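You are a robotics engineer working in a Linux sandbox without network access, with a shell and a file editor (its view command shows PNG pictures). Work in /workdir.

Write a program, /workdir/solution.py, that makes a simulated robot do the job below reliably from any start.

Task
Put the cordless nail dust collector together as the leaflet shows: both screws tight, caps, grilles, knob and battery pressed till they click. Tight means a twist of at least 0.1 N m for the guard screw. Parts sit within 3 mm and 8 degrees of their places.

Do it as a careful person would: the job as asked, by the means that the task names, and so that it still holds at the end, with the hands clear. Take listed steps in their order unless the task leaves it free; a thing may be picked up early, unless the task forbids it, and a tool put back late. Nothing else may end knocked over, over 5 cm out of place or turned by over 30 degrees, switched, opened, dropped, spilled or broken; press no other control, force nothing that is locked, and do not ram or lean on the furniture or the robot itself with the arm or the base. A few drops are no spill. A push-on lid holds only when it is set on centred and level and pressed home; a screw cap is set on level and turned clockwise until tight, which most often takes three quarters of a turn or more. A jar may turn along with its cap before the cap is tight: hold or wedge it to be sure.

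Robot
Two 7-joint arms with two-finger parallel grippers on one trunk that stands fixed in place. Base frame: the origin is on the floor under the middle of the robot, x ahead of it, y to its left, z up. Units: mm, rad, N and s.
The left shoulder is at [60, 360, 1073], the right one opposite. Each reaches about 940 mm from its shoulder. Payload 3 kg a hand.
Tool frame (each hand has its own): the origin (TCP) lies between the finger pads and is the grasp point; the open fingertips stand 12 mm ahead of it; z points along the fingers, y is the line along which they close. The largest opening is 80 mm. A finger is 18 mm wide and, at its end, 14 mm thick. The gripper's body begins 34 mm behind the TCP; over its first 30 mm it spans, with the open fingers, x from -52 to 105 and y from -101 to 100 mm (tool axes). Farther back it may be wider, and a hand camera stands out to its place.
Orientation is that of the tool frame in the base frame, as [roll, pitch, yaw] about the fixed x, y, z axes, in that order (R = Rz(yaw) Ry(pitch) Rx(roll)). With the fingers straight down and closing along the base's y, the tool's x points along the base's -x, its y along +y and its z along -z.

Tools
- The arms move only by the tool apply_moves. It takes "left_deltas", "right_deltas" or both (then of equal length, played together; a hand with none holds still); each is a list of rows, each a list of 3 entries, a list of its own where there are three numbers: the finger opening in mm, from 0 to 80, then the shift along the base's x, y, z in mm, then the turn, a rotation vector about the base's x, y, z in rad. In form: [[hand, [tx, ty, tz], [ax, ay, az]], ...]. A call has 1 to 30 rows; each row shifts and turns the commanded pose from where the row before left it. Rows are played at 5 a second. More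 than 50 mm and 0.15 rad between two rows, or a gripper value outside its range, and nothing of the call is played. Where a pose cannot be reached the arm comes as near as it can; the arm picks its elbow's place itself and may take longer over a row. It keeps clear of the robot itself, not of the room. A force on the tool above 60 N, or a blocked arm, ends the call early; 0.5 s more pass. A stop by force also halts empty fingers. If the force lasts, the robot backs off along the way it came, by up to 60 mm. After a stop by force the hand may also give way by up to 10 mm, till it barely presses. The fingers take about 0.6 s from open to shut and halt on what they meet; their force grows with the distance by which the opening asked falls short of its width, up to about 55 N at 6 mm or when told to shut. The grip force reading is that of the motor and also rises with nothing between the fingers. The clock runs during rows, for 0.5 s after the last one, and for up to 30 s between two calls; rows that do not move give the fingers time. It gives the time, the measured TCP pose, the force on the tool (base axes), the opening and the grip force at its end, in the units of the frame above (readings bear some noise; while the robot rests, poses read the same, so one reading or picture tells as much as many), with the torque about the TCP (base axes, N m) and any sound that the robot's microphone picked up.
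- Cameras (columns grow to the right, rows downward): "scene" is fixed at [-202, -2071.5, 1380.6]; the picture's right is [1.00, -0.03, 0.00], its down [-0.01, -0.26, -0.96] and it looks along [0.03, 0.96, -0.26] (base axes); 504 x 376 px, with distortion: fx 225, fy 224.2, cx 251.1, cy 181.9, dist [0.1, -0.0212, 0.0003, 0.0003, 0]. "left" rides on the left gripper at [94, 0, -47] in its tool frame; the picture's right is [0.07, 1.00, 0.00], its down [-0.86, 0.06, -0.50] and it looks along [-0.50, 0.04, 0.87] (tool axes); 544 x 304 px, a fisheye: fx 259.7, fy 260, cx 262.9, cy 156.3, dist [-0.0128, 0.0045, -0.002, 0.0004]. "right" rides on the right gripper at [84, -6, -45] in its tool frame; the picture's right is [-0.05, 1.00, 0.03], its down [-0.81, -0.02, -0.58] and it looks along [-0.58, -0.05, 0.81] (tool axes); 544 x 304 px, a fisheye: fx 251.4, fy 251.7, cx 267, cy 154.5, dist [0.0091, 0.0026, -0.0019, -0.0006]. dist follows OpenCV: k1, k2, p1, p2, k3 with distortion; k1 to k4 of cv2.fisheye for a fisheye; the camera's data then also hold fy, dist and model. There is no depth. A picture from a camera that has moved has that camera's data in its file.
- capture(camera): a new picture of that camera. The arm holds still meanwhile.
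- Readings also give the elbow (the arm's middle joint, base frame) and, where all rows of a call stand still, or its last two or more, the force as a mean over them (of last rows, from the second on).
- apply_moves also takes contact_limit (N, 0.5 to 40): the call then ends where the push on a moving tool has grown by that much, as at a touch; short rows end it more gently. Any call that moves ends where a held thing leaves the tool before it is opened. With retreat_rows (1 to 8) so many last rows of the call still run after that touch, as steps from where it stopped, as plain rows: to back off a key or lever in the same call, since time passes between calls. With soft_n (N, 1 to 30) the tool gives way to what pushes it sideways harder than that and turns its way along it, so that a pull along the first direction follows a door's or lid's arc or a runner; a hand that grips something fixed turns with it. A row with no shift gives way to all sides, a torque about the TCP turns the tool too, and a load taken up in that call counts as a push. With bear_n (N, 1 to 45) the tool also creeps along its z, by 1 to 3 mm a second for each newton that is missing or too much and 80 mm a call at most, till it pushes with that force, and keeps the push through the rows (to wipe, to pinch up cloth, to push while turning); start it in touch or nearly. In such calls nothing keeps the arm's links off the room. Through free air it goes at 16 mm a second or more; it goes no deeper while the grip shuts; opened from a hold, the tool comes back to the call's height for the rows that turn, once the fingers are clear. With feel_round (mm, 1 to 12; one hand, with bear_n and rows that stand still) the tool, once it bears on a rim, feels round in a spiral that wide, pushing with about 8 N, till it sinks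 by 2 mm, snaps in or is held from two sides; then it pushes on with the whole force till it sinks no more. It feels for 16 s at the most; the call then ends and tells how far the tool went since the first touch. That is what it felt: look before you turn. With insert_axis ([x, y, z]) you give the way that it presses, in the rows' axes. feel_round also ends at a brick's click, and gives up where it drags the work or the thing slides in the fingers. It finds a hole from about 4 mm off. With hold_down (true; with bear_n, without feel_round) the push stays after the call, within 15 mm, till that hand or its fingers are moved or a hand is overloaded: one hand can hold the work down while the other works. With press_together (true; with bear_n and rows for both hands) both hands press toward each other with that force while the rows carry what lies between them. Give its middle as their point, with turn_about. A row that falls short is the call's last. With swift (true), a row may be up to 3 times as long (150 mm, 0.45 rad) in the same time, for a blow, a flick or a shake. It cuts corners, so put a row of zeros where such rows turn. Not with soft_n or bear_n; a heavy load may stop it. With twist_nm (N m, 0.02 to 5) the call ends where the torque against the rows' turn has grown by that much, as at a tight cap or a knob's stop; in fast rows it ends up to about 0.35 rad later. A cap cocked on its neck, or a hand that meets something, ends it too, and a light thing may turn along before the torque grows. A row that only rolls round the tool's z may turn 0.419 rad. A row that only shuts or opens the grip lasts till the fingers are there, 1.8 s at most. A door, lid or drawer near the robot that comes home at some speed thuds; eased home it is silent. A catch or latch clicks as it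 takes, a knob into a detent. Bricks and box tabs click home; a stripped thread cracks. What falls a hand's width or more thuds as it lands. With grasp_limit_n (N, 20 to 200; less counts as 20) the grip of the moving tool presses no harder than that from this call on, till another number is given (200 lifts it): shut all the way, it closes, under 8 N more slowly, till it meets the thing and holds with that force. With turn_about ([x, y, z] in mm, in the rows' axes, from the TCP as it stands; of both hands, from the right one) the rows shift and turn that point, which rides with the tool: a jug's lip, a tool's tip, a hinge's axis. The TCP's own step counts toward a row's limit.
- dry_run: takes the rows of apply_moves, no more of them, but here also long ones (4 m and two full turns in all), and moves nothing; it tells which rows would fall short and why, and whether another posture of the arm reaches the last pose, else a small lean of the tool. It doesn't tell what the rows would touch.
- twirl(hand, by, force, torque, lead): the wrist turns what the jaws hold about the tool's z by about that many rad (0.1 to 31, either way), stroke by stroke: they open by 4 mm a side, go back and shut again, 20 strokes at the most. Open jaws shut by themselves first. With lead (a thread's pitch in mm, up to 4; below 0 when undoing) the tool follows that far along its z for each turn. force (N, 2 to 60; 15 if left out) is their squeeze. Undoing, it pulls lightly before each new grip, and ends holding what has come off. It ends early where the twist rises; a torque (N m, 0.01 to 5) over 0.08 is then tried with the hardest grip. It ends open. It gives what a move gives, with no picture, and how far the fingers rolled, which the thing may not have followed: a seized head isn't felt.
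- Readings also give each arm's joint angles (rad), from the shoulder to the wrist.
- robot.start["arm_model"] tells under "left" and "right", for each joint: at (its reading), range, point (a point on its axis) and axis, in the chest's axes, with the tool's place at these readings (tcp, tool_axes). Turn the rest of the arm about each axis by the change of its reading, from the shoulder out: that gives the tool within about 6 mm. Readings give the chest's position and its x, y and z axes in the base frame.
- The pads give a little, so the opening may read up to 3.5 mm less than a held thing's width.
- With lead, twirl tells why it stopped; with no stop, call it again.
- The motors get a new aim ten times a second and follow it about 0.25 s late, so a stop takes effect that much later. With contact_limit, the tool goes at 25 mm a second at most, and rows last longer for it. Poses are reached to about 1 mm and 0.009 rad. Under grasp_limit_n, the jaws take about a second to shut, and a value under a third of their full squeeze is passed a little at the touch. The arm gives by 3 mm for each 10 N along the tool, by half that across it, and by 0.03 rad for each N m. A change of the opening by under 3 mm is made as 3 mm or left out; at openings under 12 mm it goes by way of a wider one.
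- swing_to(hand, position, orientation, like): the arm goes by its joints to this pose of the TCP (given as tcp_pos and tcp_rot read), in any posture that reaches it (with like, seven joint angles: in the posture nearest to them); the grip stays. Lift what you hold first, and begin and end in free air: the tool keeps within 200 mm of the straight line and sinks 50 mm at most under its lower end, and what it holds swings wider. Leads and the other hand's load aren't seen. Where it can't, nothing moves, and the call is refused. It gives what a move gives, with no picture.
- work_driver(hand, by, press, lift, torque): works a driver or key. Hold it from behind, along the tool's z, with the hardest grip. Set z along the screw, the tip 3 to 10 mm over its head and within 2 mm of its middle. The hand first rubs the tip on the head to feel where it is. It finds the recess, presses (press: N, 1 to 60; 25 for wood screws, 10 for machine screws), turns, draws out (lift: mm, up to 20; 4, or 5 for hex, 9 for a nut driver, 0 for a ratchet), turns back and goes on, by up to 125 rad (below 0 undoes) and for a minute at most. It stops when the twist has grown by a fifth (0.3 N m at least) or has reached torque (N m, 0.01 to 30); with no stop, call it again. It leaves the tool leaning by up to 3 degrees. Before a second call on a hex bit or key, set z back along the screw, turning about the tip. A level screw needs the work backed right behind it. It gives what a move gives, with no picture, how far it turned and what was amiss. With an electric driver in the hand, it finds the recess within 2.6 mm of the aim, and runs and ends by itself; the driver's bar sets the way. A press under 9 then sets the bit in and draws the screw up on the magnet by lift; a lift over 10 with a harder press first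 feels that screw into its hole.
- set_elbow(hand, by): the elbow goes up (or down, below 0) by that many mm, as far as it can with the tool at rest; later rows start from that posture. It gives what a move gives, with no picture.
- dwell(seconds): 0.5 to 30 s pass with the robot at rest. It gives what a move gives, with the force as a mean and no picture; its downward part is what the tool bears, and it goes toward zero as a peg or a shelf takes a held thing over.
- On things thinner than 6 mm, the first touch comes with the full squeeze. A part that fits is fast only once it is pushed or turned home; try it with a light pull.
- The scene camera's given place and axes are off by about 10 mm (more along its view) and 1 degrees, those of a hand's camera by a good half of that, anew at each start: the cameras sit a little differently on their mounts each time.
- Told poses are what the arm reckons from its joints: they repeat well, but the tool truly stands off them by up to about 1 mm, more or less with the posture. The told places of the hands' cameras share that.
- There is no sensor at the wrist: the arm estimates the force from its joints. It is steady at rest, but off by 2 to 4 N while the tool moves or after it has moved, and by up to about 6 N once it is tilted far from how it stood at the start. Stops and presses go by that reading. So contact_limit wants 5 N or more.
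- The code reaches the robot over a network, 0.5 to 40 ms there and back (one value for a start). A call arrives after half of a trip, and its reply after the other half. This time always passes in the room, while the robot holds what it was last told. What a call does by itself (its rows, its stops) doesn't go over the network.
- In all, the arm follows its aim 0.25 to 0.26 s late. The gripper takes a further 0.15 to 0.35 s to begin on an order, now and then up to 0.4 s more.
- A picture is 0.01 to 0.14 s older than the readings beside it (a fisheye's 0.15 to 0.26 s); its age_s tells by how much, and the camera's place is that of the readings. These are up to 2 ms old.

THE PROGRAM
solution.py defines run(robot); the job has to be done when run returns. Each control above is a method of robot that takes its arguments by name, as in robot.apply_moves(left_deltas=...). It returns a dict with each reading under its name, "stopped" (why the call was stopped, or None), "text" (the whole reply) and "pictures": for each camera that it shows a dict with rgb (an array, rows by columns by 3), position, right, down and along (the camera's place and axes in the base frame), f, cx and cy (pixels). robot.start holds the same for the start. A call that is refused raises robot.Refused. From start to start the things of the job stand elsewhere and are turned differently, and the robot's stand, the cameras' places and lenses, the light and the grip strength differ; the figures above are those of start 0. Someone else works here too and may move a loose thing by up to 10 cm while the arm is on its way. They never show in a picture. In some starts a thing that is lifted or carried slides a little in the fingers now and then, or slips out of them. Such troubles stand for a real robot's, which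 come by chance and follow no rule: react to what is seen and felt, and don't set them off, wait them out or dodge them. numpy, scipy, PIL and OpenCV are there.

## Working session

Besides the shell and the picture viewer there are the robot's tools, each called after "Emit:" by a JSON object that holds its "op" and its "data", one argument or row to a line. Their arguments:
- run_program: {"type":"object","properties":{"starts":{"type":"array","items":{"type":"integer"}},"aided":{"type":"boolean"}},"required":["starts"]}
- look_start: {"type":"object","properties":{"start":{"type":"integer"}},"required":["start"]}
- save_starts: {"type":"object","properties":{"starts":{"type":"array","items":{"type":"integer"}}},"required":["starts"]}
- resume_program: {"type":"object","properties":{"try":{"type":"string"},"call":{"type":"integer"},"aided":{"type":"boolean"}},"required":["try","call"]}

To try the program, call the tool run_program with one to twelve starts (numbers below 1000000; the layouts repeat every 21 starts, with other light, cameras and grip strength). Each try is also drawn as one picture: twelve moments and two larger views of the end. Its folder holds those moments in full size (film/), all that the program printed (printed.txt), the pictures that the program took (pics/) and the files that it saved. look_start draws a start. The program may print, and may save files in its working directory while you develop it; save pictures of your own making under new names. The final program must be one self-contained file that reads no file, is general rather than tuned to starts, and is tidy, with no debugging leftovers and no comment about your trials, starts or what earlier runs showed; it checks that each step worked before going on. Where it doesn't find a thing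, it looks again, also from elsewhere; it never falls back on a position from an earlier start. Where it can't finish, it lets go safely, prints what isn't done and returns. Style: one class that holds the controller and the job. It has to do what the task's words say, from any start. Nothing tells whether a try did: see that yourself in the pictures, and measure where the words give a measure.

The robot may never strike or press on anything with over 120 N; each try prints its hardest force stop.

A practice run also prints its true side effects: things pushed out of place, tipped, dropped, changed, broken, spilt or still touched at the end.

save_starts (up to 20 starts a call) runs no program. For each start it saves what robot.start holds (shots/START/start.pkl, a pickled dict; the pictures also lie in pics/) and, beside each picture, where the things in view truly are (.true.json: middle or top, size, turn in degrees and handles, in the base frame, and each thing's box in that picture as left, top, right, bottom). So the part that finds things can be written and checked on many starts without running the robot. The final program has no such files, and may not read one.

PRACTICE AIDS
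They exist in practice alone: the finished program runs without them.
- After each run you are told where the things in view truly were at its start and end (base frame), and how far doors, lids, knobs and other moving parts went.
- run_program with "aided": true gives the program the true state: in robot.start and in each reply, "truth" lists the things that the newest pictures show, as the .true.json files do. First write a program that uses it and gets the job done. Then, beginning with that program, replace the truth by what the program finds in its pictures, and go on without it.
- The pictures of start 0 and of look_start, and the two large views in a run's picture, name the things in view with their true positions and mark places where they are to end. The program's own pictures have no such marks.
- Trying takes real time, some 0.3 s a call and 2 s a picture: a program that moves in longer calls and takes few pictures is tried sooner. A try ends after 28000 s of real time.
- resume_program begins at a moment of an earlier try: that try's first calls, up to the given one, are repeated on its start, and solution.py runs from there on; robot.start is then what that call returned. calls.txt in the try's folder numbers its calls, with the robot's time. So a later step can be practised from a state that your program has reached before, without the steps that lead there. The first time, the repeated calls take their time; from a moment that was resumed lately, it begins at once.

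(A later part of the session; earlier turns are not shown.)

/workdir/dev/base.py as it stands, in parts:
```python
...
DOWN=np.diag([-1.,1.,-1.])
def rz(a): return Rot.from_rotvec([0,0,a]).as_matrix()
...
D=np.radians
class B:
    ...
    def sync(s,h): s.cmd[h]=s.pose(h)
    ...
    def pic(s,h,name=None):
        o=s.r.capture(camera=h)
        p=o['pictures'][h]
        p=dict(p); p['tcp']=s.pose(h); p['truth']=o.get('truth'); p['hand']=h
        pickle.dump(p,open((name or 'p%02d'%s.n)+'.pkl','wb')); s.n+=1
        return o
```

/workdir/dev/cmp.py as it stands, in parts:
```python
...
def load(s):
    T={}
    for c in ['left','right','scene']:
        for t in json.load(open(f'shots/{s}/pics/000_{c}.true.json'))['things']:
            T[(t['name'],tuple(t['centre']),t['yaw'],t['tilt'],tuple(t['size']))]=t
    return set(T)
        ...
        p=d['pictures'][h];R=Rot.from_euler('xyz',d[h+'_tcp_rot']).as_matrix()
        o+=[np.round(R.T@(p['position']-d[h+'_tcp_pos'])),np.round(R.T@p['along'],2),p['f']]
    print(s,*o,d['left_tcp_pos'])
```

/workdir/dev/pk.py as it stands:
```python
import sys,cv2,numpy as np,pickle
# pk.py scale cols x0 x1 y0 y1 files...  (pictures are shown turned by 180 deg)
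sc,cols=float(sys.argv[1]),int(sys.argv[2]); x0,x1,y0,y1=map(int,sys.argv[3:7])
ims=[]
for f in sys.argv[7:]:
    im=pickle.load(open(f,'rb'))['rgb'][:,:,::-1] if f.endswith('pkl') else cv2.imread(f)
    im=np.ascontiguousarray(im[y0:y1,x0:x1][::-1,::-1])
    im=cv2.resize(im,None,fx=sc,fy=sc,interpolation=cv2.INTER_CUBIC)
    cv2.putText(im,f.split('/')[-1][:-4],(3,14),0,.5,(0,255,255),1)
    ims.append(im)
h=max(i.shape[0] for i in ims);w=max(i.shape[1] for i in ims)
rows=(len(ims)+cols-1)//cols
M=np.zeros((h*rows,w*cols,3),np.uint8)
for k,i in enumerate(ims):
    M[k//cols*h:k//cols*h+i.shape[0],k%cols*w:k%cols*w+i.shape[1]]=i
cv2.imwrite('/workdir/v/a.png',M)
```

View /workdir/v/a.png

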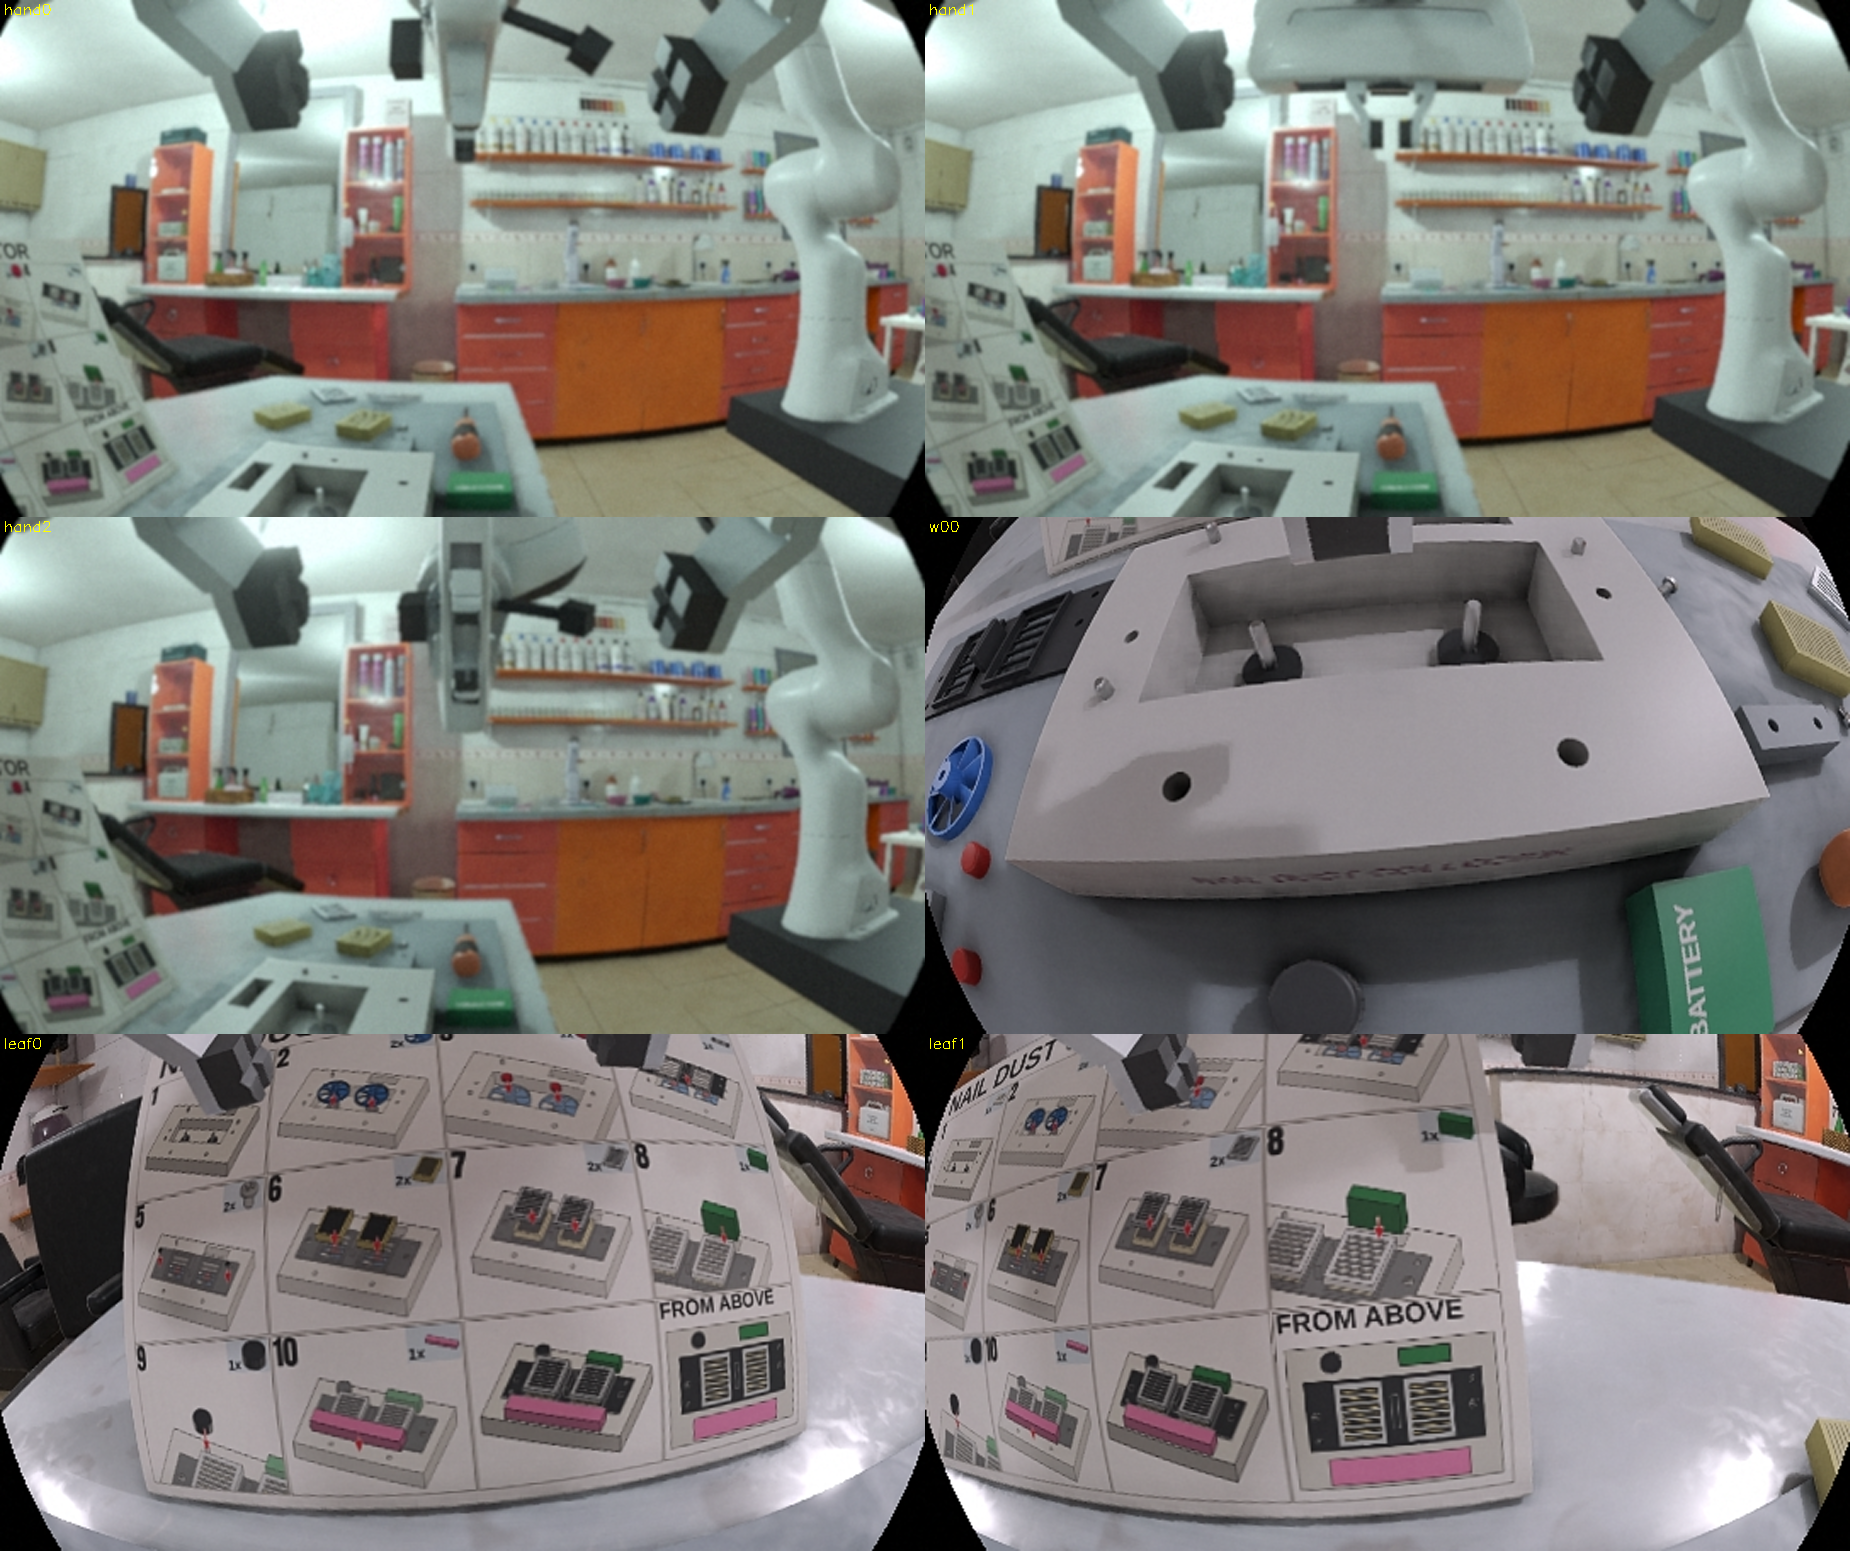

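```bash
cd /workdir; cat > dev/geo.py <<'E'
import numpy as np, cv2, pickle, glob
from scipy.spatial.transform import Rotation as Rot
from scipy.optimize import least_squares
def T(R=np.eye(3),p=(0,0,0)):
    M=np.eye(4); M[:3,:3]=R; M[:3,3]=p; return M
def tw(v): return T(Rot.from_rotvec(v[3:6]).as_matrix(),v[:3])
def inv(M): return T(M[:3,:3].T,-M[:3,:3].T@M[:3,3])
def ap(M,P): return P@M[:3,:3].T+M[:3,3]
class V:
    def __init__(s,f):
        p=pickle.load(open(f,'rb')); s.p=p; s.name=f
        s.rgb=p['rgb']; s.im=s.rgb.astype(np.float32)
        R=np.array([p['right'],p['down'],p['along']]).T
        s.told=T(Rot.from_matrix(R).as_matrix(),p['position']); s.cam=s.told
        s.tool=T(p['tcp'][1],p['tcp'][0])
    def proj(s,P,cam=None):
        Q=ap(inv(s.cam if cam is None else cam),P); p=s.p
        r=np.hypot(Q[...,0],Q[...,1])+1e-9; t=np.arctan2(r,Q[...,2]); k=p['dist']; t2=t*t
        d=t*(1+t2*(k[0]+t2*(k[1]+t2*(k[2]+t2*k[3]))))/r
        return np.stack([p['f']*d*Q[...,0]+p['cx'],p['fy']*d*Q[...,1]+p['cy']],-1)
    def ortho(s,M,xr,yr,res,z=0):
        xs=np.arange(xr[1],xr[0],-res); ys=np.arange(yr[1],yr[0],-res)
        X,Y=np.meshgrid(xs,ys,indexing='ij')
        uv=s.proj(ap(M,np.stack([X,Y,X*0+z],-1))).astype(np.float32)
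        return cv2.remap(s.rgb,uv[...,0],uv[...,1],cv2.INTER_CUBIC)
def grid(im,xr,yr,res,step=10):
    im=im.copy(); o=im.copy()
    for x in range(int(np.ceil(xr[0]/step))*step,int(xr[1])+1,step):
        r=int(round((xr[1]-x)/res)); cv2.line(o,(0,r),(im.shape[1],r),(255,0,0) if x%50==0 else (0,255,255),1); cv2.putText(im,str(x),(0,r),0,.35,(255,255,0),1)
    for y in range(int(np.ceil(yr[0]/step))*step,int(yr[1])+1,step):
        c=int(round((yr[1]-y)/res)); cv2.line(o,(c,0),(c,im.shape[0]),(255,0,0) if y%50==0 else (0,255,255),1); cv2.putText(im,str(y),(c,10),0,.35,(255,255,0),1)
    return cv2.addWeighted(im,.75,o,.25,0)
def show(im,f='/workdir/v/a.png'): cv2.imwrite(f,im[:,:,::-1])
E
cat > dev/t1.py <<'E'
import sys; sys.path.insert(0,'dev')
from geo import *
v=V('runs/007_start9/h01.pkl')
M=tw(np.array([719,-161,773,0,0,np.radians(-1)]))
show(grid(v.ortho(M,(-105,105),(-140,140),.25),(-105,105),(-140,140),.25))
E
python3 dev/t1.py
```

```text
(no output)
```

View /workdir/v/a.png

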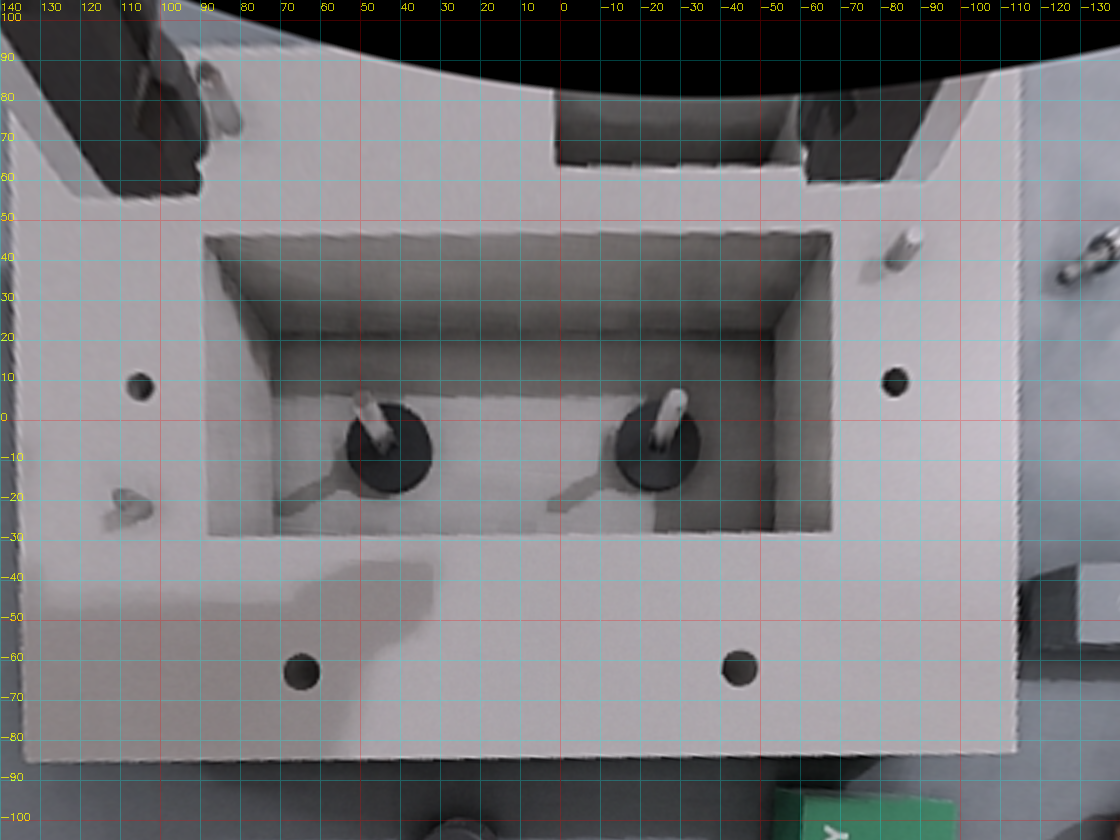

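```bash
cd /workdir; cat > dev/meas.py <<'E'
"""dev-only: fit parametric edge models (free dimensions) to many views"""
import sys; sys.path.insert(0,'/workdir/dev')
from geo import *
Z=np.array([0,0,1.])
def seg(a,b,n,n1=Z,n2=None):
    a,b=np.array(a,float),np.array(b,float); t=((np.arange(n)+1)/(n+1))[:,None]
    o=np.ones((n,1))
    return np.hstack([a+(b-a)*t,o*(b-a)/np.linalg.norm(b-a),o*n1,o*(n1 if n2 is None else n2)])
def rect(x0,x1,y0,y1,z,nx,ny,side=False,up=1):
    f=lambda n:(np.array(n,float) if side else None)
    return np.vstack([seg((x0,y0,z),(x1,y0,z),nx,Z*up,f((0,-1,0))),seg((x0,y1,z),(x1,y1,z),nx,Z*up,f((0,1,0))),seg((x0,y0,z),(x0,y1,z),ny,Z*up,f((-1,0,0))),seg((x1,y0,z),(x1,y1,z),ny,Z*up,f((1,0,0)))])
def circ(x,y,z,r,n=16,side=False,up=1):
    a=np.arange(n)*2*np.pi/n; c,s=np.cos(a),np.sin(a); o=a*0
    return np.stack([x+r*c,y+r*s,o+z,-s,c,o,o,o,o+up]+([c,s,o] if side else [o,o,o+up]),1)
def sil(x,y,z0,z1,r,eye,n=5):
    d=eye[:2]-[x,y]; L=np.linalg.norm(d); a=np.arctan2(d[1],d[0]); b=np.arccos(min(r/L,1)); u=np.r_[d/L,0]
    return np.vstack([seg((x+r*np.cos(t),y+r*np.sin(t),z0),(x+r*np.cos(t),y+r*np.sin(t),z1),n,u) for t in(a+b,a-b)])
def hit_box(eye,P,lo,hi):
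    d=P-eye; d=np.where(abs(d)<1e-9,1e-9,d); t0=(np.array(lo)-eye)/d; t1=(np.array(hi)-eye)/d
    a=np.minimum(t0,t1).max(1); b=np.maximum(t0,t1).min(1)
    return (a<b)&(b>0)&(a<1)
def measure(v,M,E,k,cam,hide=None,w=80):
    eye=ap(inv(M),cam[:3,3]); d=eye-E[:,:3]; d/=np.linalg.norm(d,axis=1)[:,None]
    vis=((d*E[:,6:9]).sum(1)>.05)|((d*E[:,9:12]).sum(1)>.05)
    if hide: vis&=~hide(eye,E[:,:3])
    P=ap(M,E[:,:3]); it=inv(v.tool)
    w=getattr(v,'w',w)
    for sg in(1,-1):
        ys=sorted([sg*(w/2-3),sg*(w/2+20)]); vis&=~hit_box(ap(it,cam[:3,3]),ap(it,P),(-13,ys[0],-40),(13,ys[1],15))
    u=v.proj(P,cam); t=v.proj(ap(M,E[:,:3]+.1*E[:,3:6]),cam)-u; t/=np.linalg.norm(t,axis=1)[:,None]+1e-12
    n=np.stack([-t[:,1],t[:,0]],1)
    vis&=(u[:,0]>20)&(u[:,0]<524)&(u[:,1]>3)&(u[:,1]<300)
    s=np.arange(-k-1,k+1.01,.5)
    pr=0
    for o in(-1,0,1):
        q=(u[:,None]+n[:,None]*s[None,:,None]+t[:,None]*o*.7).astype(np.float32)
        pr=pr+cv2.remap(v.im,q[...,0],q[...,1],cv2.INTER_CUBIC,borderMode=cv2.BORDER_REPLICATE)/3
    g=np.linalg.norm(pr[:,2:]-pr[:,:-2],axis=2); s=s[1:-1]
    pk=(g[:,1:-1]>=g[:,2:])&(g[:,1:-1]>=g[:,:-2])
    sc=pk*g[:,1:-1]*np.exp(-.5*(s[1:-1]/k)**2*2)
    j=sc.argmax(1)+1; i=np.arange(len(u)); a,b,c=g[i,j-1],g[i,j],g[i,j+1]
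    off=s[j]+.25*(a-c)/(a-2*b+c-1e-6)
    wt=vis*(sc.max(1)>0)*np.clip((b-3)/12,0,1)
    return u+n*off[:,None],n,wt
def draw(v,M,E,cam,sc=3,crop=None,hide=None):
    q,n,wt=measure(v,M,E,1.5,cam,hide); u=v.proj(ap(M,E[:,:3]),cam)
    im=cv2.resize(v.rgb,None,fx=sc,fy=sc,interpolation=cv2.INTER_CUBIC)
    for a,w in zip(u,wt):
        if w>0: cv2.circle(im,tuple(np.round((a+.5)*sc-.5).astype(int)),1,(0,255,0),-1)
    if crop:
        c=np.clip((u.mean(0)*sc).astype(int),crop,np.array(im.shape[1::-1])-crop); im=im[c[1]-crop:c[1]+crop,c[0]-crop:c[0]+crop]
    return np.ascontiguousarray(im[::-1,::-1])
def housing(p,eye):
    return np.vstack([rect(-88,88,-125,125,0,40,50),rect(p['r0'],p['r1'],-p['ry'],p['ry'],0,20,30),rect(p['b0'],p['b1'],p['by0'],p['by1'],0,6,14),
      circ(p['sx'],p['sy'],0,p['sr']),circ(p['sx'],-p['sy'],0,p['sr']),circ(p['wx'],p['wy'],0,p['wr']),circ(p['wx'],-p['wy'],0,p['wr'])])
HP=dict(r0=-33,r1=43,ry=79,b0=59,b1=81,by0=-71,by1=-9,sx=5,sy=95,sr=3.4,wx=-66,wy=55,wr=4.5)
def fitpose(vs,M,model,p,ks,free=range(6),hide=None):
    free=list(free)
    for k in ks:
        Es=[model(p,ap(inv(M),v.cam[:3,3])) for v in vs]
        ms=[measure(v,M,E,k,v.cam,hide) for v,E in zip(vs,Es)]
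        def mk(x):
            d=np.zeros(6); d[free]=x; d[3:]/=100; return M@tw(d)
        f=lambda x:np.concatenate([((v.proj(ap(mk(x),E[:,:3]))-q)*n).sum(1)*w for v,E,(q,n,w) in zip(vs,Es,ms)])
        r=least_squares(f,np.zeros(len(free)),loss='cauchy',f_scale=k/4); M=mk(r.x)
    return M,np.median(abs(r.fun[r.fun!=0]))
def fitpar(vs,Ms,model,p,names,k,hide=None):
    eyes=[ap(inv(M),v.cam[:3,3]) for v,M in zip(vs,Ms)]
    ms=[measure(v,M,model(p,e),k,v.cam,hide) for v,M,e in zip(vs,Ms,eyes)]
    def f(x):
        pp={**p,**dict(zip(names,x))}
        return np.concatenate([((v.proj(ap(M,model(pp,e)[:,:3]))-q)*n).sum(1)*w for v,M,e,(q,n,w) in zip(vs,Ms,eyes,ms)]+[.01*(x-[p[n] for n in names])])
    r=least_squares(f,[float(p[n]) for n in names],loss='cauchy',f_scale=k/4)
    return {**p,**dict(zip(names,np.round(r.x,2).tolist()))}
def handeye(vs,Ms):
    def f(x):
        H=Ms[0].copy(); H=T(Rot.from_euler('ZYX',[x[9],x[10],x[11]]).as_matrix(),x[6:9]); o=[]
        for v,M in zip(vs,Ms):
            cam=H@inv(M)@v.cam
            e=inv(v.tool)@cam@inv(v.told@tw(x[:6]))@v.tool
            o.append(np.r_[v.tool[:3,:3]@e[:3,3],v.tool[:3,:3]@Rot.from_matrix(e[:3,:3]).as_rotvec()*200])
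        return np.concatenate(o)
    r=least_squares(f,np.r_[np.zeros(6),Ms[0][:3,3],0,0,0])
    return r.x,r.fun.reshape(-1,6)
if __name__=='__main__':
  np.set_printoptions(precision=2,suppress=True,linewidth=150)
  for run,h in(('007_start9',[719,-161,773,0,0,np.radians(-1)]),('007_start3',[731,-144,779,0,0,0])):
    vs=[V(f) for f in sorted(glob.glob(f'runs/{run}/h[01]*.pkl'))]
    M0=tw(np.array(h)); p=dict(HP)
    M,_=fitpose(vs[:1],M0,housing,p,[20,16,12,8,6,4,2])
    d=inv(vs[0].told)@M0@inv(M)@vs[0].told
    for v in vs: v.cam=v.told@d
    Ms=[fitpose([v],M0,housing,p,[8,6,4,2])[0] for v in vs]
    for it in range(4):
        p=fitpar(vs,Ms,housing,p,list(p),2)
        o=[fitpose([v],M,housing,p,[1.5]) for v,M in zip(vs,Ms)]; Ms=[a[0] for a in o]
    print(p,np.array([a[1] for a in o]))
    x,r=handeye(vs,Ms); print(x[:3],np.degrees(x[3:6]),x[6:9],np.degrees(x[9:])); print(r.T)
    pickle.dump((x,[inv(M)@v.cam for v,M in zip(vs,Ms)]),open(f'runs/{run}/cal.pk','wb'))
E
time python3 dev/meas.py
```

```text
{'r0': -31.95, 'r1': 42.16, 'ry': 78.08, 'b0': 58.53, 'b1': 79.69, 'by0': -70.71, 'by1': -9.56, 'sx': 5.12, 'sy': 94.11, 'sr': 3.29, 'wx': -65.89, 'wy': 55.07, 'wr': 4.56} [0.13 0.1  0.14 0.11 0.11 0.13 0.11 0.11 0.09 0.11 0.14]
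[-9.32 -0.08 -1.48] [ 0.89 -0.24  0.08] [ 719.07 -160.27  773.28] [-0.62  0.03  0.03]
[[ 0.45 -0.11 -0.14 -0.04  0.06  0.2  -0.02 -0.12  0.06 -0.2  -0.12]
 [-0.03  0.2   0.47 -0.25  0.1  -0.15 -0.02  0.05  0.   -0.51  0.14]
 [-0.13  0.01  0.18  0.1  -0.    0.03  0.49 -0.14 -0.05 -0.16 -0.33]
 [-0.11 -0.09 -0.08  0.19 -0.03  0.24  0.02 -0.09  0.05  0.08 -0.31]
 [ 0.27  0.22 -0.2   0.05 -0.09 -0.09 -0.37 -0.3  -0.04  0.16  0.05]
 [-0.04  0.08  0.    0.11 -0.07 -0.05  0.19  0.22 -0.16 -0.24  0.03]]
{'r0': -31.94, 'r1': 42.13, 'ry': 78.12, 'b0': 58.52, 'b1': 79.66, 'by0': -70.68, 'by1': -9.54, 'sx': 5.11, 'sy': 94.08, 'sr': 3.26, 'wx': -65.92, 'wy': 55.03, 'wr': 4.57} [0.12 0.1  0.13 0.12 0.13 0.12 0.12 0.11 0.08 0.11 0.15]
[ 4.26  2.21 -2.39] [-0.47 -0.76  0.24] [ 730.81 -144.24  779.13] [-0.07  0.04  0.  ]
[[ 0.04 -0.24 -0.12  0.02 -0.12  0.01  0.14 -0.13  0.19  0.3  -0.1 ]
 [ 0.26  0.15  0.09 -0.08  0.27 -0.2  -0.24 -0.09  0.22 -0.42  0.04]
 [-0.07  0.19 -0.09 -0.18  0.03  0.34  0.04  0.07  0.11 -0.08 -0.36]
 [-0.18  0.03 -0.09  0.27 -0.08  0.08  0.08  0.17  0.09 -0.05 -0.24]
 [ 0.07  0.22 -0.15  0.09 -0.35 -0.11 -0.07 -0.17  0.08  0.19  0.16]
 [ 0.05  0.02 -0.09  0.14  0.04 -0.04  0.08  0.17 -0.04 -0.27 -0.11]]
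real	0m3.858s
user	0m6.143s
sys	0m0.096s
```

```bash
cd /workdir; cat > dev/t2.py <<'E'
import sys; sys.path.insert(0,'dev')
from meas import *
np.set_printoptions(precision=2,suppress=True,linewidth=150)
vs=[]
for run in('007_start9','007_start3'):
    x,cams=pickle.load(open(f'runs/{run}/cal.pk','rb'))
    for f,c in zip(sorted(glob.glob(f'runs/{run}/h[01]*.pkl')),cams):
        v=V(f); v.tool=c@inv(v.told@tw(x[:6]))@v.tool; v.cam=c; vs.append(v)
Ms=[np.eye(4)]*len(vs)
def hide(eye,P):
    t=(0-eye[2])/(P[:,2]-eye[2]); Q=eye+(P-eye)*t[:,None]
    return (P[:,2]<0)&~((abs(Q[:,0]-5)<36)&(abs(Q[:,1])<77))
def hide2(eye,P): return hit_box(eye,P,(-90,-127,-42),(90,127,2))
def pin(p,eye): return np.vstack([sil(p['x'],p['y'],p['z0'],p['z']-1.5,p['r'],eye,8),circ(p['x'],p['y'],p['z'],p['r']-p['c'],16)])
ims=[]
for nm,p,names in [('shaftL',dict(x=5,y=40,z0=-28,z=-8,r=3,c=.7),'x y z r c'),('shaftR',dict(x=5,y=-40,z0=-28,z=-8,r=3,c=.7),'x y z r c'),('motorL',dict(x=5,y=40,z0=-38,z=-32,r=13,c=0),'x y z r'),
   ('pinR',dict(x=35,y=-94,z0=0,z=9,r=3,c=.7),'x y z r c'),('pinL',dict(x=-25,y=94,z0=0,z=9,r=3,c=.7),'x y z r c'),('knob',dict(x=69,y=70,z0=0,z=11,r=3,c=.7),'x y z r c')]:
    for k in(3,3,2,2,1.5,1.5): p=fitpar(vs,Ms,pin,p,names.split(),k,hide)
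    print(nm,p)
    ims.append(np.vstack([draw(vs[i],Ms[0],pin(p,vs[i].cam[:3,3]),vs[i].cam,5,110,hide) for i in((8,10) if p['y']>0 else (9,10))]))
def blk(p,eye): return np.vstack([rect(p['x']-p['a'],p['x']+p['a'],p['y']-p['b'],p['y']+p['b'],p['z'],8,20),circ(p['x'],p['y']+p['h'],p['z'],p['r']),circ(p['x'],p['y']-p['h'],p['z'],p['r'])])
for nm,p in [('screwblk',dict(x=-50,y=-205,a=12,b=38,z=-26,h=20,r=3.5)),('restblk',dict(x=-105,y=300,a=14,b=72,z=-30,h=55,r=5))]:
    for k in(8,6,4,3,3,2,2,1.5): p=fitpar(vs,Ms,blk,p,list(p) if k<5 else ['x','y'],k,hide2)
    print(nm,p)
    ims.append(np.vstack([draw(vs[i],Ms[0],blk(p,0),vs[i].cam,2,110,hide2) for i in((3,14) if p['y']>0 else (4,15))]))
def brd(p,eye): return rect(p['x0'],p['x1'],p['y0'],p['y1'],-42,40,80)
p=dict(x0=-170,x1=160,y0=-440,y1=440)
for k in(3,2,1.5): p=fitpar(vs,Ms,brd,p,list(p),k,hide2)
print(p)
show(np.hstack(ims))
E
python3 dev/t2.py
```

```text
shaftL {'x': 5.05, 'y': 41.06, 'z0': -28, 'z': -7.03, 'r': 3.03, 'c': -0.03}
shaftR {'x': 5.07, 'y': -41.01, 'z0': -28, 'z': -5.84, 'r': 3.03, 'c': 0.68}
motorL {'x': 5.11, 'y': 41.05, 'z0': -38, 'z': -30.0, 'r': 12.81, 'c': 0}
pinR {'x': 35.09, 'y': -94.08, 'z0': 0, 'z': 6.99, 'r': 2.93, 'c': 0.87}
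pinL {'x': -24.89, 'y': 94.22, 'z0': 0, 'z': 7.06, 'r': 2.95, 'c': 1.03}
knob {'x': 69.15, 'y': 70.15, 'z0': 0, 'z': 11.12, 'r': 2.98, 'c': 0.93}
screwblk {'x': -44.84, 'y': -205.31, 'a': 11.89, 'b': 39.92, 'z': -26.19, 'h': 22.0, 'r': 3.5}
restblk {'x': -110.0, 'y': 310.59, 'a': 13.93, 'b': 75.07, 'z': -31.38, 'h': 54.85, 'r': 4.72}
{'x0': -168.53, 'x1': 158.26, 'y0': -437.49, 'y1': 437.93}
```

View /workdir/v/a.png

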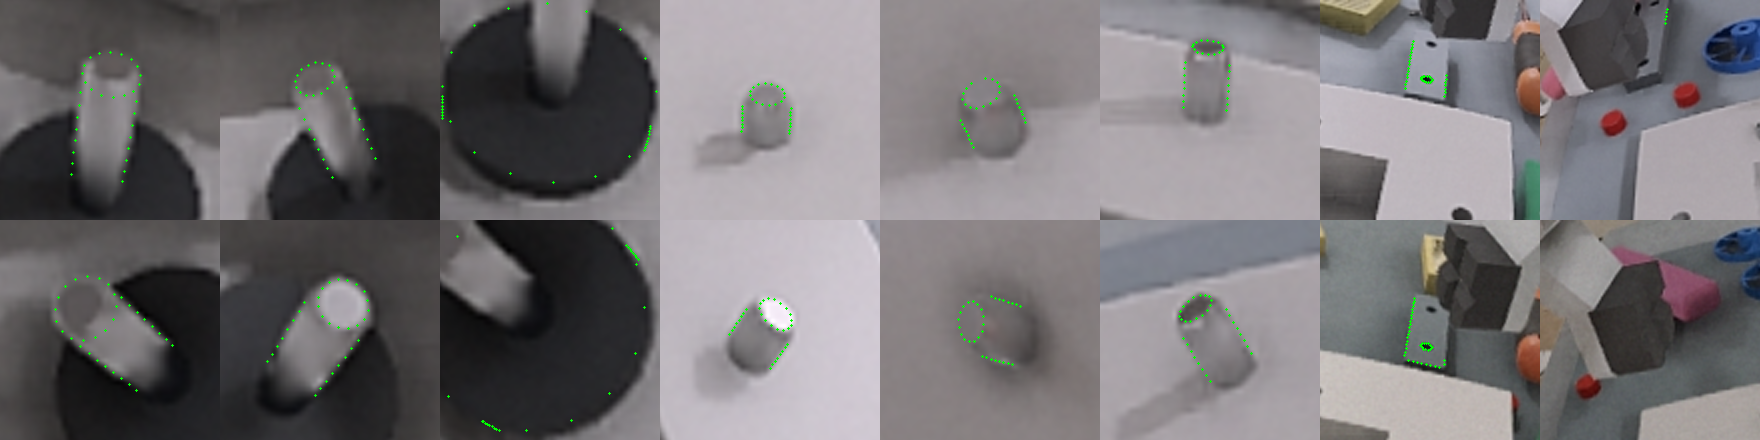

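```bash
cd /workdir
cat > dev/t3.py <<'E'
import sys; sys.path.insert(0,'dev')
from meas import *
x,_=pickle.load(open(f'runs/007_start3/cal.pk','rb'))
def views(n):
    vs=[V(f) for f in sorted(glob.glob(f'runs/006_start3/{n}*.pkl'))]
    for v in vs:
        if v.p['hand']=='right': v.cam=v.told@tw(x[:6])
    return vs
P=lambda x,y,z,a:tw(np.array([x,y,z,0,0,np.radians(a)]))
g=views('fan_guard'); 
a=grid(g[0].ortho(P(829,135,737,-1),(-60,60),(-120,120),.2,4),(-60,60),(-120,120),.2)
a=np.clip(a*1.8,0,255).astype(np.uint8)
b=grid(views('grille')[0].ortho(P(808,-337,737,-35),(-45,45),(-40,40),.2,11),(-45,45),(-40,40),.2)
c=grid(views('wheel')[0].ortho(P(708,255,737,0),(-45,45),(-40,40),.2,8),(-45,45),(-40,40),.2)
v=views('screw')[2]; u=v.proj(np.array([584,-81,742.])).astype(int); d=cv2.resize(v.rgb[u[1]-27:u[1]+27,u[0]-24:u[0]+24][::-1,::-1],(400,450),interpolation=cv2.INTER_CUBIC)
print(np.linalg.norm(v.cam[:3,3]-[584,-81,742.])/v.p['f']*48/400,'mm/px')
show(np.vstack([a,np.hstack([b,c,d])]))
E
python3 dev/t3.py
```

```text
0.05295139209141419 mm/px
```

View /workdir/v/a.png

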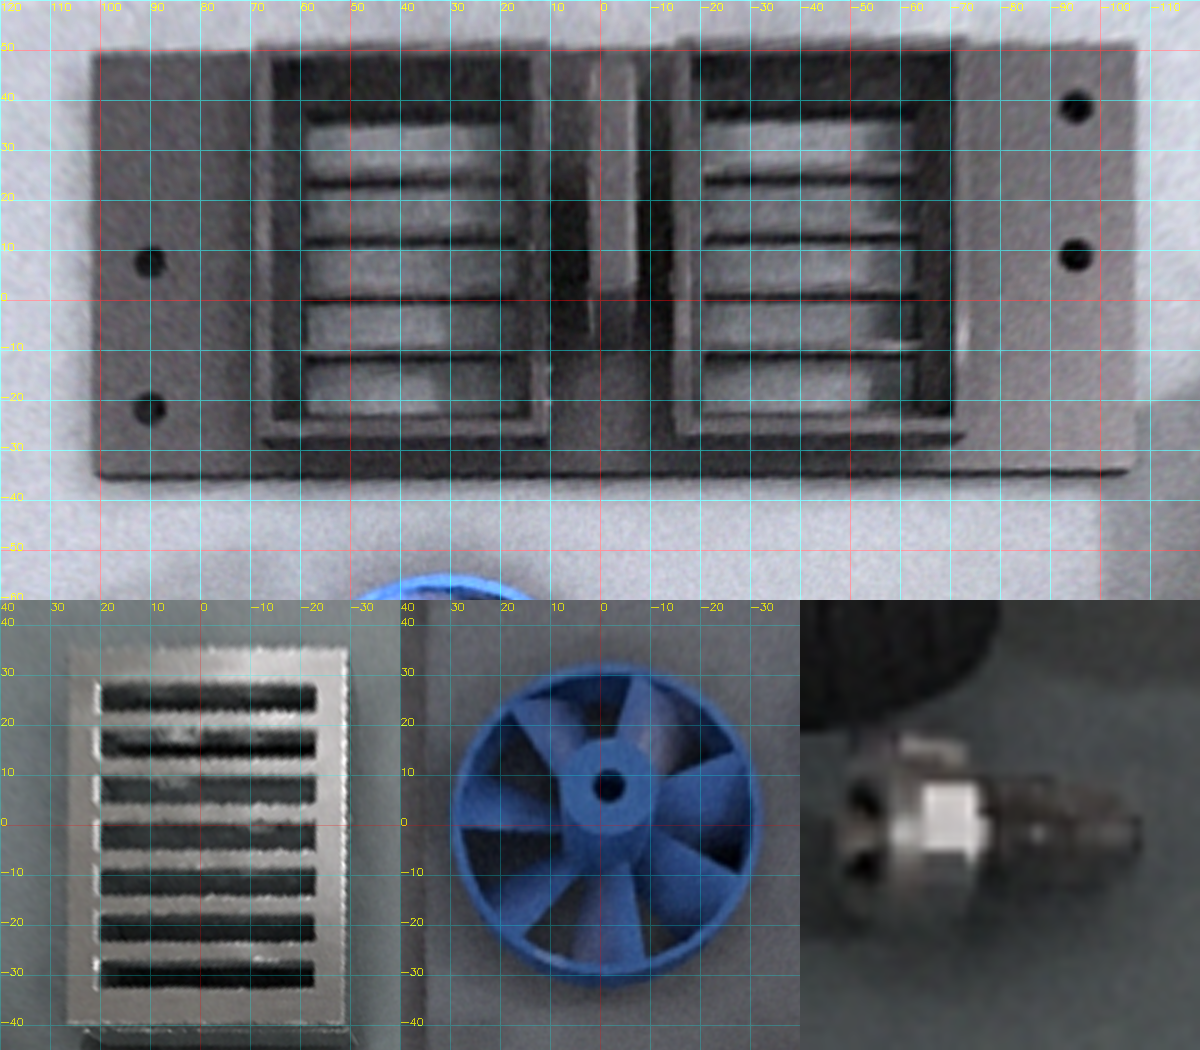

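```bash
cd /workdir; cat >> dev/base.py <<'E'
STD=('time_s','left_tcp','right_tcp','left_ft','right_ft','left_mom','right_mom','left_wid','right_wid','left_grip','right_grip','left_joint','right_joint','left_elbow','right_elbow','chest','left joints allow','right joints allow')
class X(B):
    def __init__(s,robot):
        B.__init__(s,robot); s.f=open('log.txt','w'); s.T=list(robot.start.get('truth') or [])
    def log(s,*a): print(*a,file=s.f,flush=True)
    def rep(s,h,tag):
        o=s.last
        s.log(tag,'t',o['time_s'],o[h+'_tcp_pos'],'F',o[h+'_ft_force'],'M',o[h+'_moment'][2],'w',o[h+'_width'],o[h+'_grip_force'],'|'.join(l for l in o['text'].split('\n') if not l.startswith(STD)))
    def go(s,h,p,R=None,w=None,step=45,astep=.14,still=0,tag=None,**kw):
        rows=s.rows(h,p,R,w,step,astep)+[[float(s.w[h]),[0,0,0],[0,0,0]]]*still
        for i in range(0,len(rows),30):
            s.last=s.r.apply_moves(**{h+'_deltas':rows[i:i+30]},**kw)
            if s.last['stopped'] or 'out of reach' in s.last['text'] or 'bear_n' in kw:
                s.sync(h); tag=tag or 'STOP'; break
        if tag: s.rep(h,tag)
        return s.last
    def truth(s,n,near=None):
        L=[t for t in s.T if n in t['name']]
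        return min(L,key=lambda t:np.linalg.norm(np.array(t['centre'][:2])-near[:2])) if near is not None else L[0]
    def snap(s,h,name,n=None):
        o=s.pic(h,name)
        if n: s.log('  truth',[(t['centre'],t['yaw'],t['tilt'],t['foot_top_z']) for t in o['truth'] if n in t['name']])
        return o['truth']
    def over(s,h,p,R,z=860,w=None):
        q=s.cmd[h][0]
        if q[2]<z-1: s.go(h,[q[0],q[1],z])
        s.go(h,[p[0],p[1],z],R,w=w)
    def pick(s,h,p,R,w,lim=200):
        p=np.array(p,float); s.over(h,p,R,w=w); s.go(h,p+[0,0,25]); s.go(h,p,contact_limit=8,tag='down')
        s.go(h,None,w=0,still=3,tag='grip',grasp_limit_n=lim); s.go(h,p+[0,0,40],step=15,tag='lift')
    def H(s):
        t=s.truth('housing'); c=np.array(t['centre']); c[2]=t['foot_top_z'][0]+42; R=rz(D(t['yaw']+90))
        return (lambda *p:c+R@np.array(p,float)),R
E
cat dev/base.py > solution.py; cat >> solution.py <<'E'
def run(robot):
    b=X(robot); H,RH=b.H()
    for n,h,near,y,gz,seat,top,F in(('wheel','right',(564,14),-41,21.5,-30,-6,10),('wheel','left',(715,333),41,21.5,-30,-6,10),('cap','right',(593,-107),-41,14.5,-12,-6,40),('cap','left',(584,313),41,14.5,-12,-6,40)):
        b.log('==',n,h)
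        o='left' if h=='right' else 'right'; b.over(o,[480,380 if o=='left' else -420],DOWN,z=950)
        t=b.truth(n,np.array(near)); c=t['centre']
        b.pick(h,[c[0],c[1],t['foot_top_z'][0]+gz],DOWN,35)
        off=1.5 if h=='left' else 0
        b.over(h,H(5+off,y,0),DOWN); b.go(h,H(5+off,y,top+gz+5),still=2,tag='hover'); b.snap(h,n+h+'0',n)
        b.go(h,H(5+off,y,seat+gz-2),contact_limit=6,tag='touch'); b.log('seat z',H(5,y,seat+gz))
        b.go(h,None,still=5,bear_n=F,feel_round=3,tag='feel')
        b.go(h,None,still=8,bear_n=F,tag='bear')
        b.go(h,None,w=28,still=3,tag='open'); b.go(h,b.cmd[h][0]+[0,0,50],still=1); b.snap(h,n+h+'1',n)
    h='left'; b.log('== guard')
    t=b.truth('fan guard'); c=t['centre']
    b.pick(h,[c[0],c[1],t['foot_top_z'][0]+24],rz(D(t['yaw']-90))@DOWN,25)
    b.over(h,H(5,0,0),RH@DOWN); b.go(h,H(5,0,24+12),still=2,tag='hover'); b.snap(h,'guard0','fan guard')
    b.go(h,H(5,0,22),contact_limit=6,tag='touch'); b.log('seat z',H(5,0,24))
    b.go(h,None,still=5,bear_n=10,feel_round=3,tag='feel')
    b.go(h,None,w=22,still=3,tag='open'); b.go(h,b.cmd[h][0]+[0,0,50],still=1); b.snap(h,'guard1','fan guard')
    b.over('left',[480,380],DOWN,z=950)
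    b.over('right',[700,-300],DOWN,z=950,w=80); b.snap('right','s0','guard screw')
    b.over('right',[700,-50],DOWN,z=950); b.snap('right','s1','guard screw')
E
```

```text
(no output)
```

Emit:
{"op": "run_program", "data": {
  "starts": [18],
  "aided": true
}}

```text
start 18: the program ran to its end; ended at 159 s after 88 calls; force stops 0; side effects: none; picture: runs/008_start18/film.png
truly, at the start (base frame, mm): fan guard middle [839.0, 240.0, 739.0], turned 74.0 degrees; fan wheel middle [715.0, 333.0, 736.0], turned 141.0 degrees; filter cartridge middle [792.0, -238.0, 737.0], turned 113.0 degrees; fan wheel middle [564.0, 14.0, 736.0], turned 104.0 degrees; filter cartridge middle [787.0, -325.0, 737.0], turned 88.0 degrees; wrist rest middle [632.0, 262.0, 746.0], turned 86.0 degrees; hub cap middle [593.0, -107.0, 732.0], turned 128.0 degrees; filter grille middle [810.0, -431.0, 733.0], turned -13.0 degrees; hub cap middle [584.0, 313.0, 732.0], turned 154.0 degrees; filter grille middle [647.0, -455.0, 733.0], turned 10.0 degrees; speed knob middle [650.0, -343.0, 735.0], turned 99.0 degrees; battery pack middle [721.0, -377.0, 737.0], turned -76.0 degrees; cross screwdriver middle [579.0, -336.0, 743.0], turned -94.0 degrees; dust collector housing middle [720.0, -55.0, 754.0], turned -94.0 degrees; dust collector board middle [715.0, -55.0, 729.0], turned -94.0 degrees
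truly, at the end (base frame, mm): fan guard middle [723.0, -54.0, 781.0], turned 86.0 degrees; fan wheel middle [727.0, -14.0, 748.0], turned 141.0 degrees; filter cartridge middle [792.0, -238.0, 737.0], turned 113.0 degrees; fan wheel middle [721.0, -96.0, 748.0], turned 110.0 degrees; filter cartridge middle [787.0, -325.0, 737.0], turned 88.0 degrees; wrist rest middle [632.0, 262.0, 746.0], turned 86.0 degrees; hub cap middle [720.0, -96.0, 763.0], turned 127.0 degrees; guard screw middle [725.0, -436.0, 732.0], turned -139.0 degrees; filter grille middle [810.0, -431.0, 733.0], turned -13.0 degrees; hub cap middle [727.0, -14.0, 764.0], turned 155.0 degrees; guard screw middle [876.0, -340.0, 720.0], turned 42.0 degrees; filter grille middle [647.0, -455.0, 733.0], turned 10.0 degrees; speed knob middle [650.0, -343.0, 735.0], turned 99.0 degrees; battery pack middle [721.0, -377.0, 737.0], turned -76.0 degrees; dust collector housing middle [718.0, -54.0, 754.0], turned -94.0 degrees; dust collector board middle [715.0, -55.0, 729.0], turned -94.0 degrees
```

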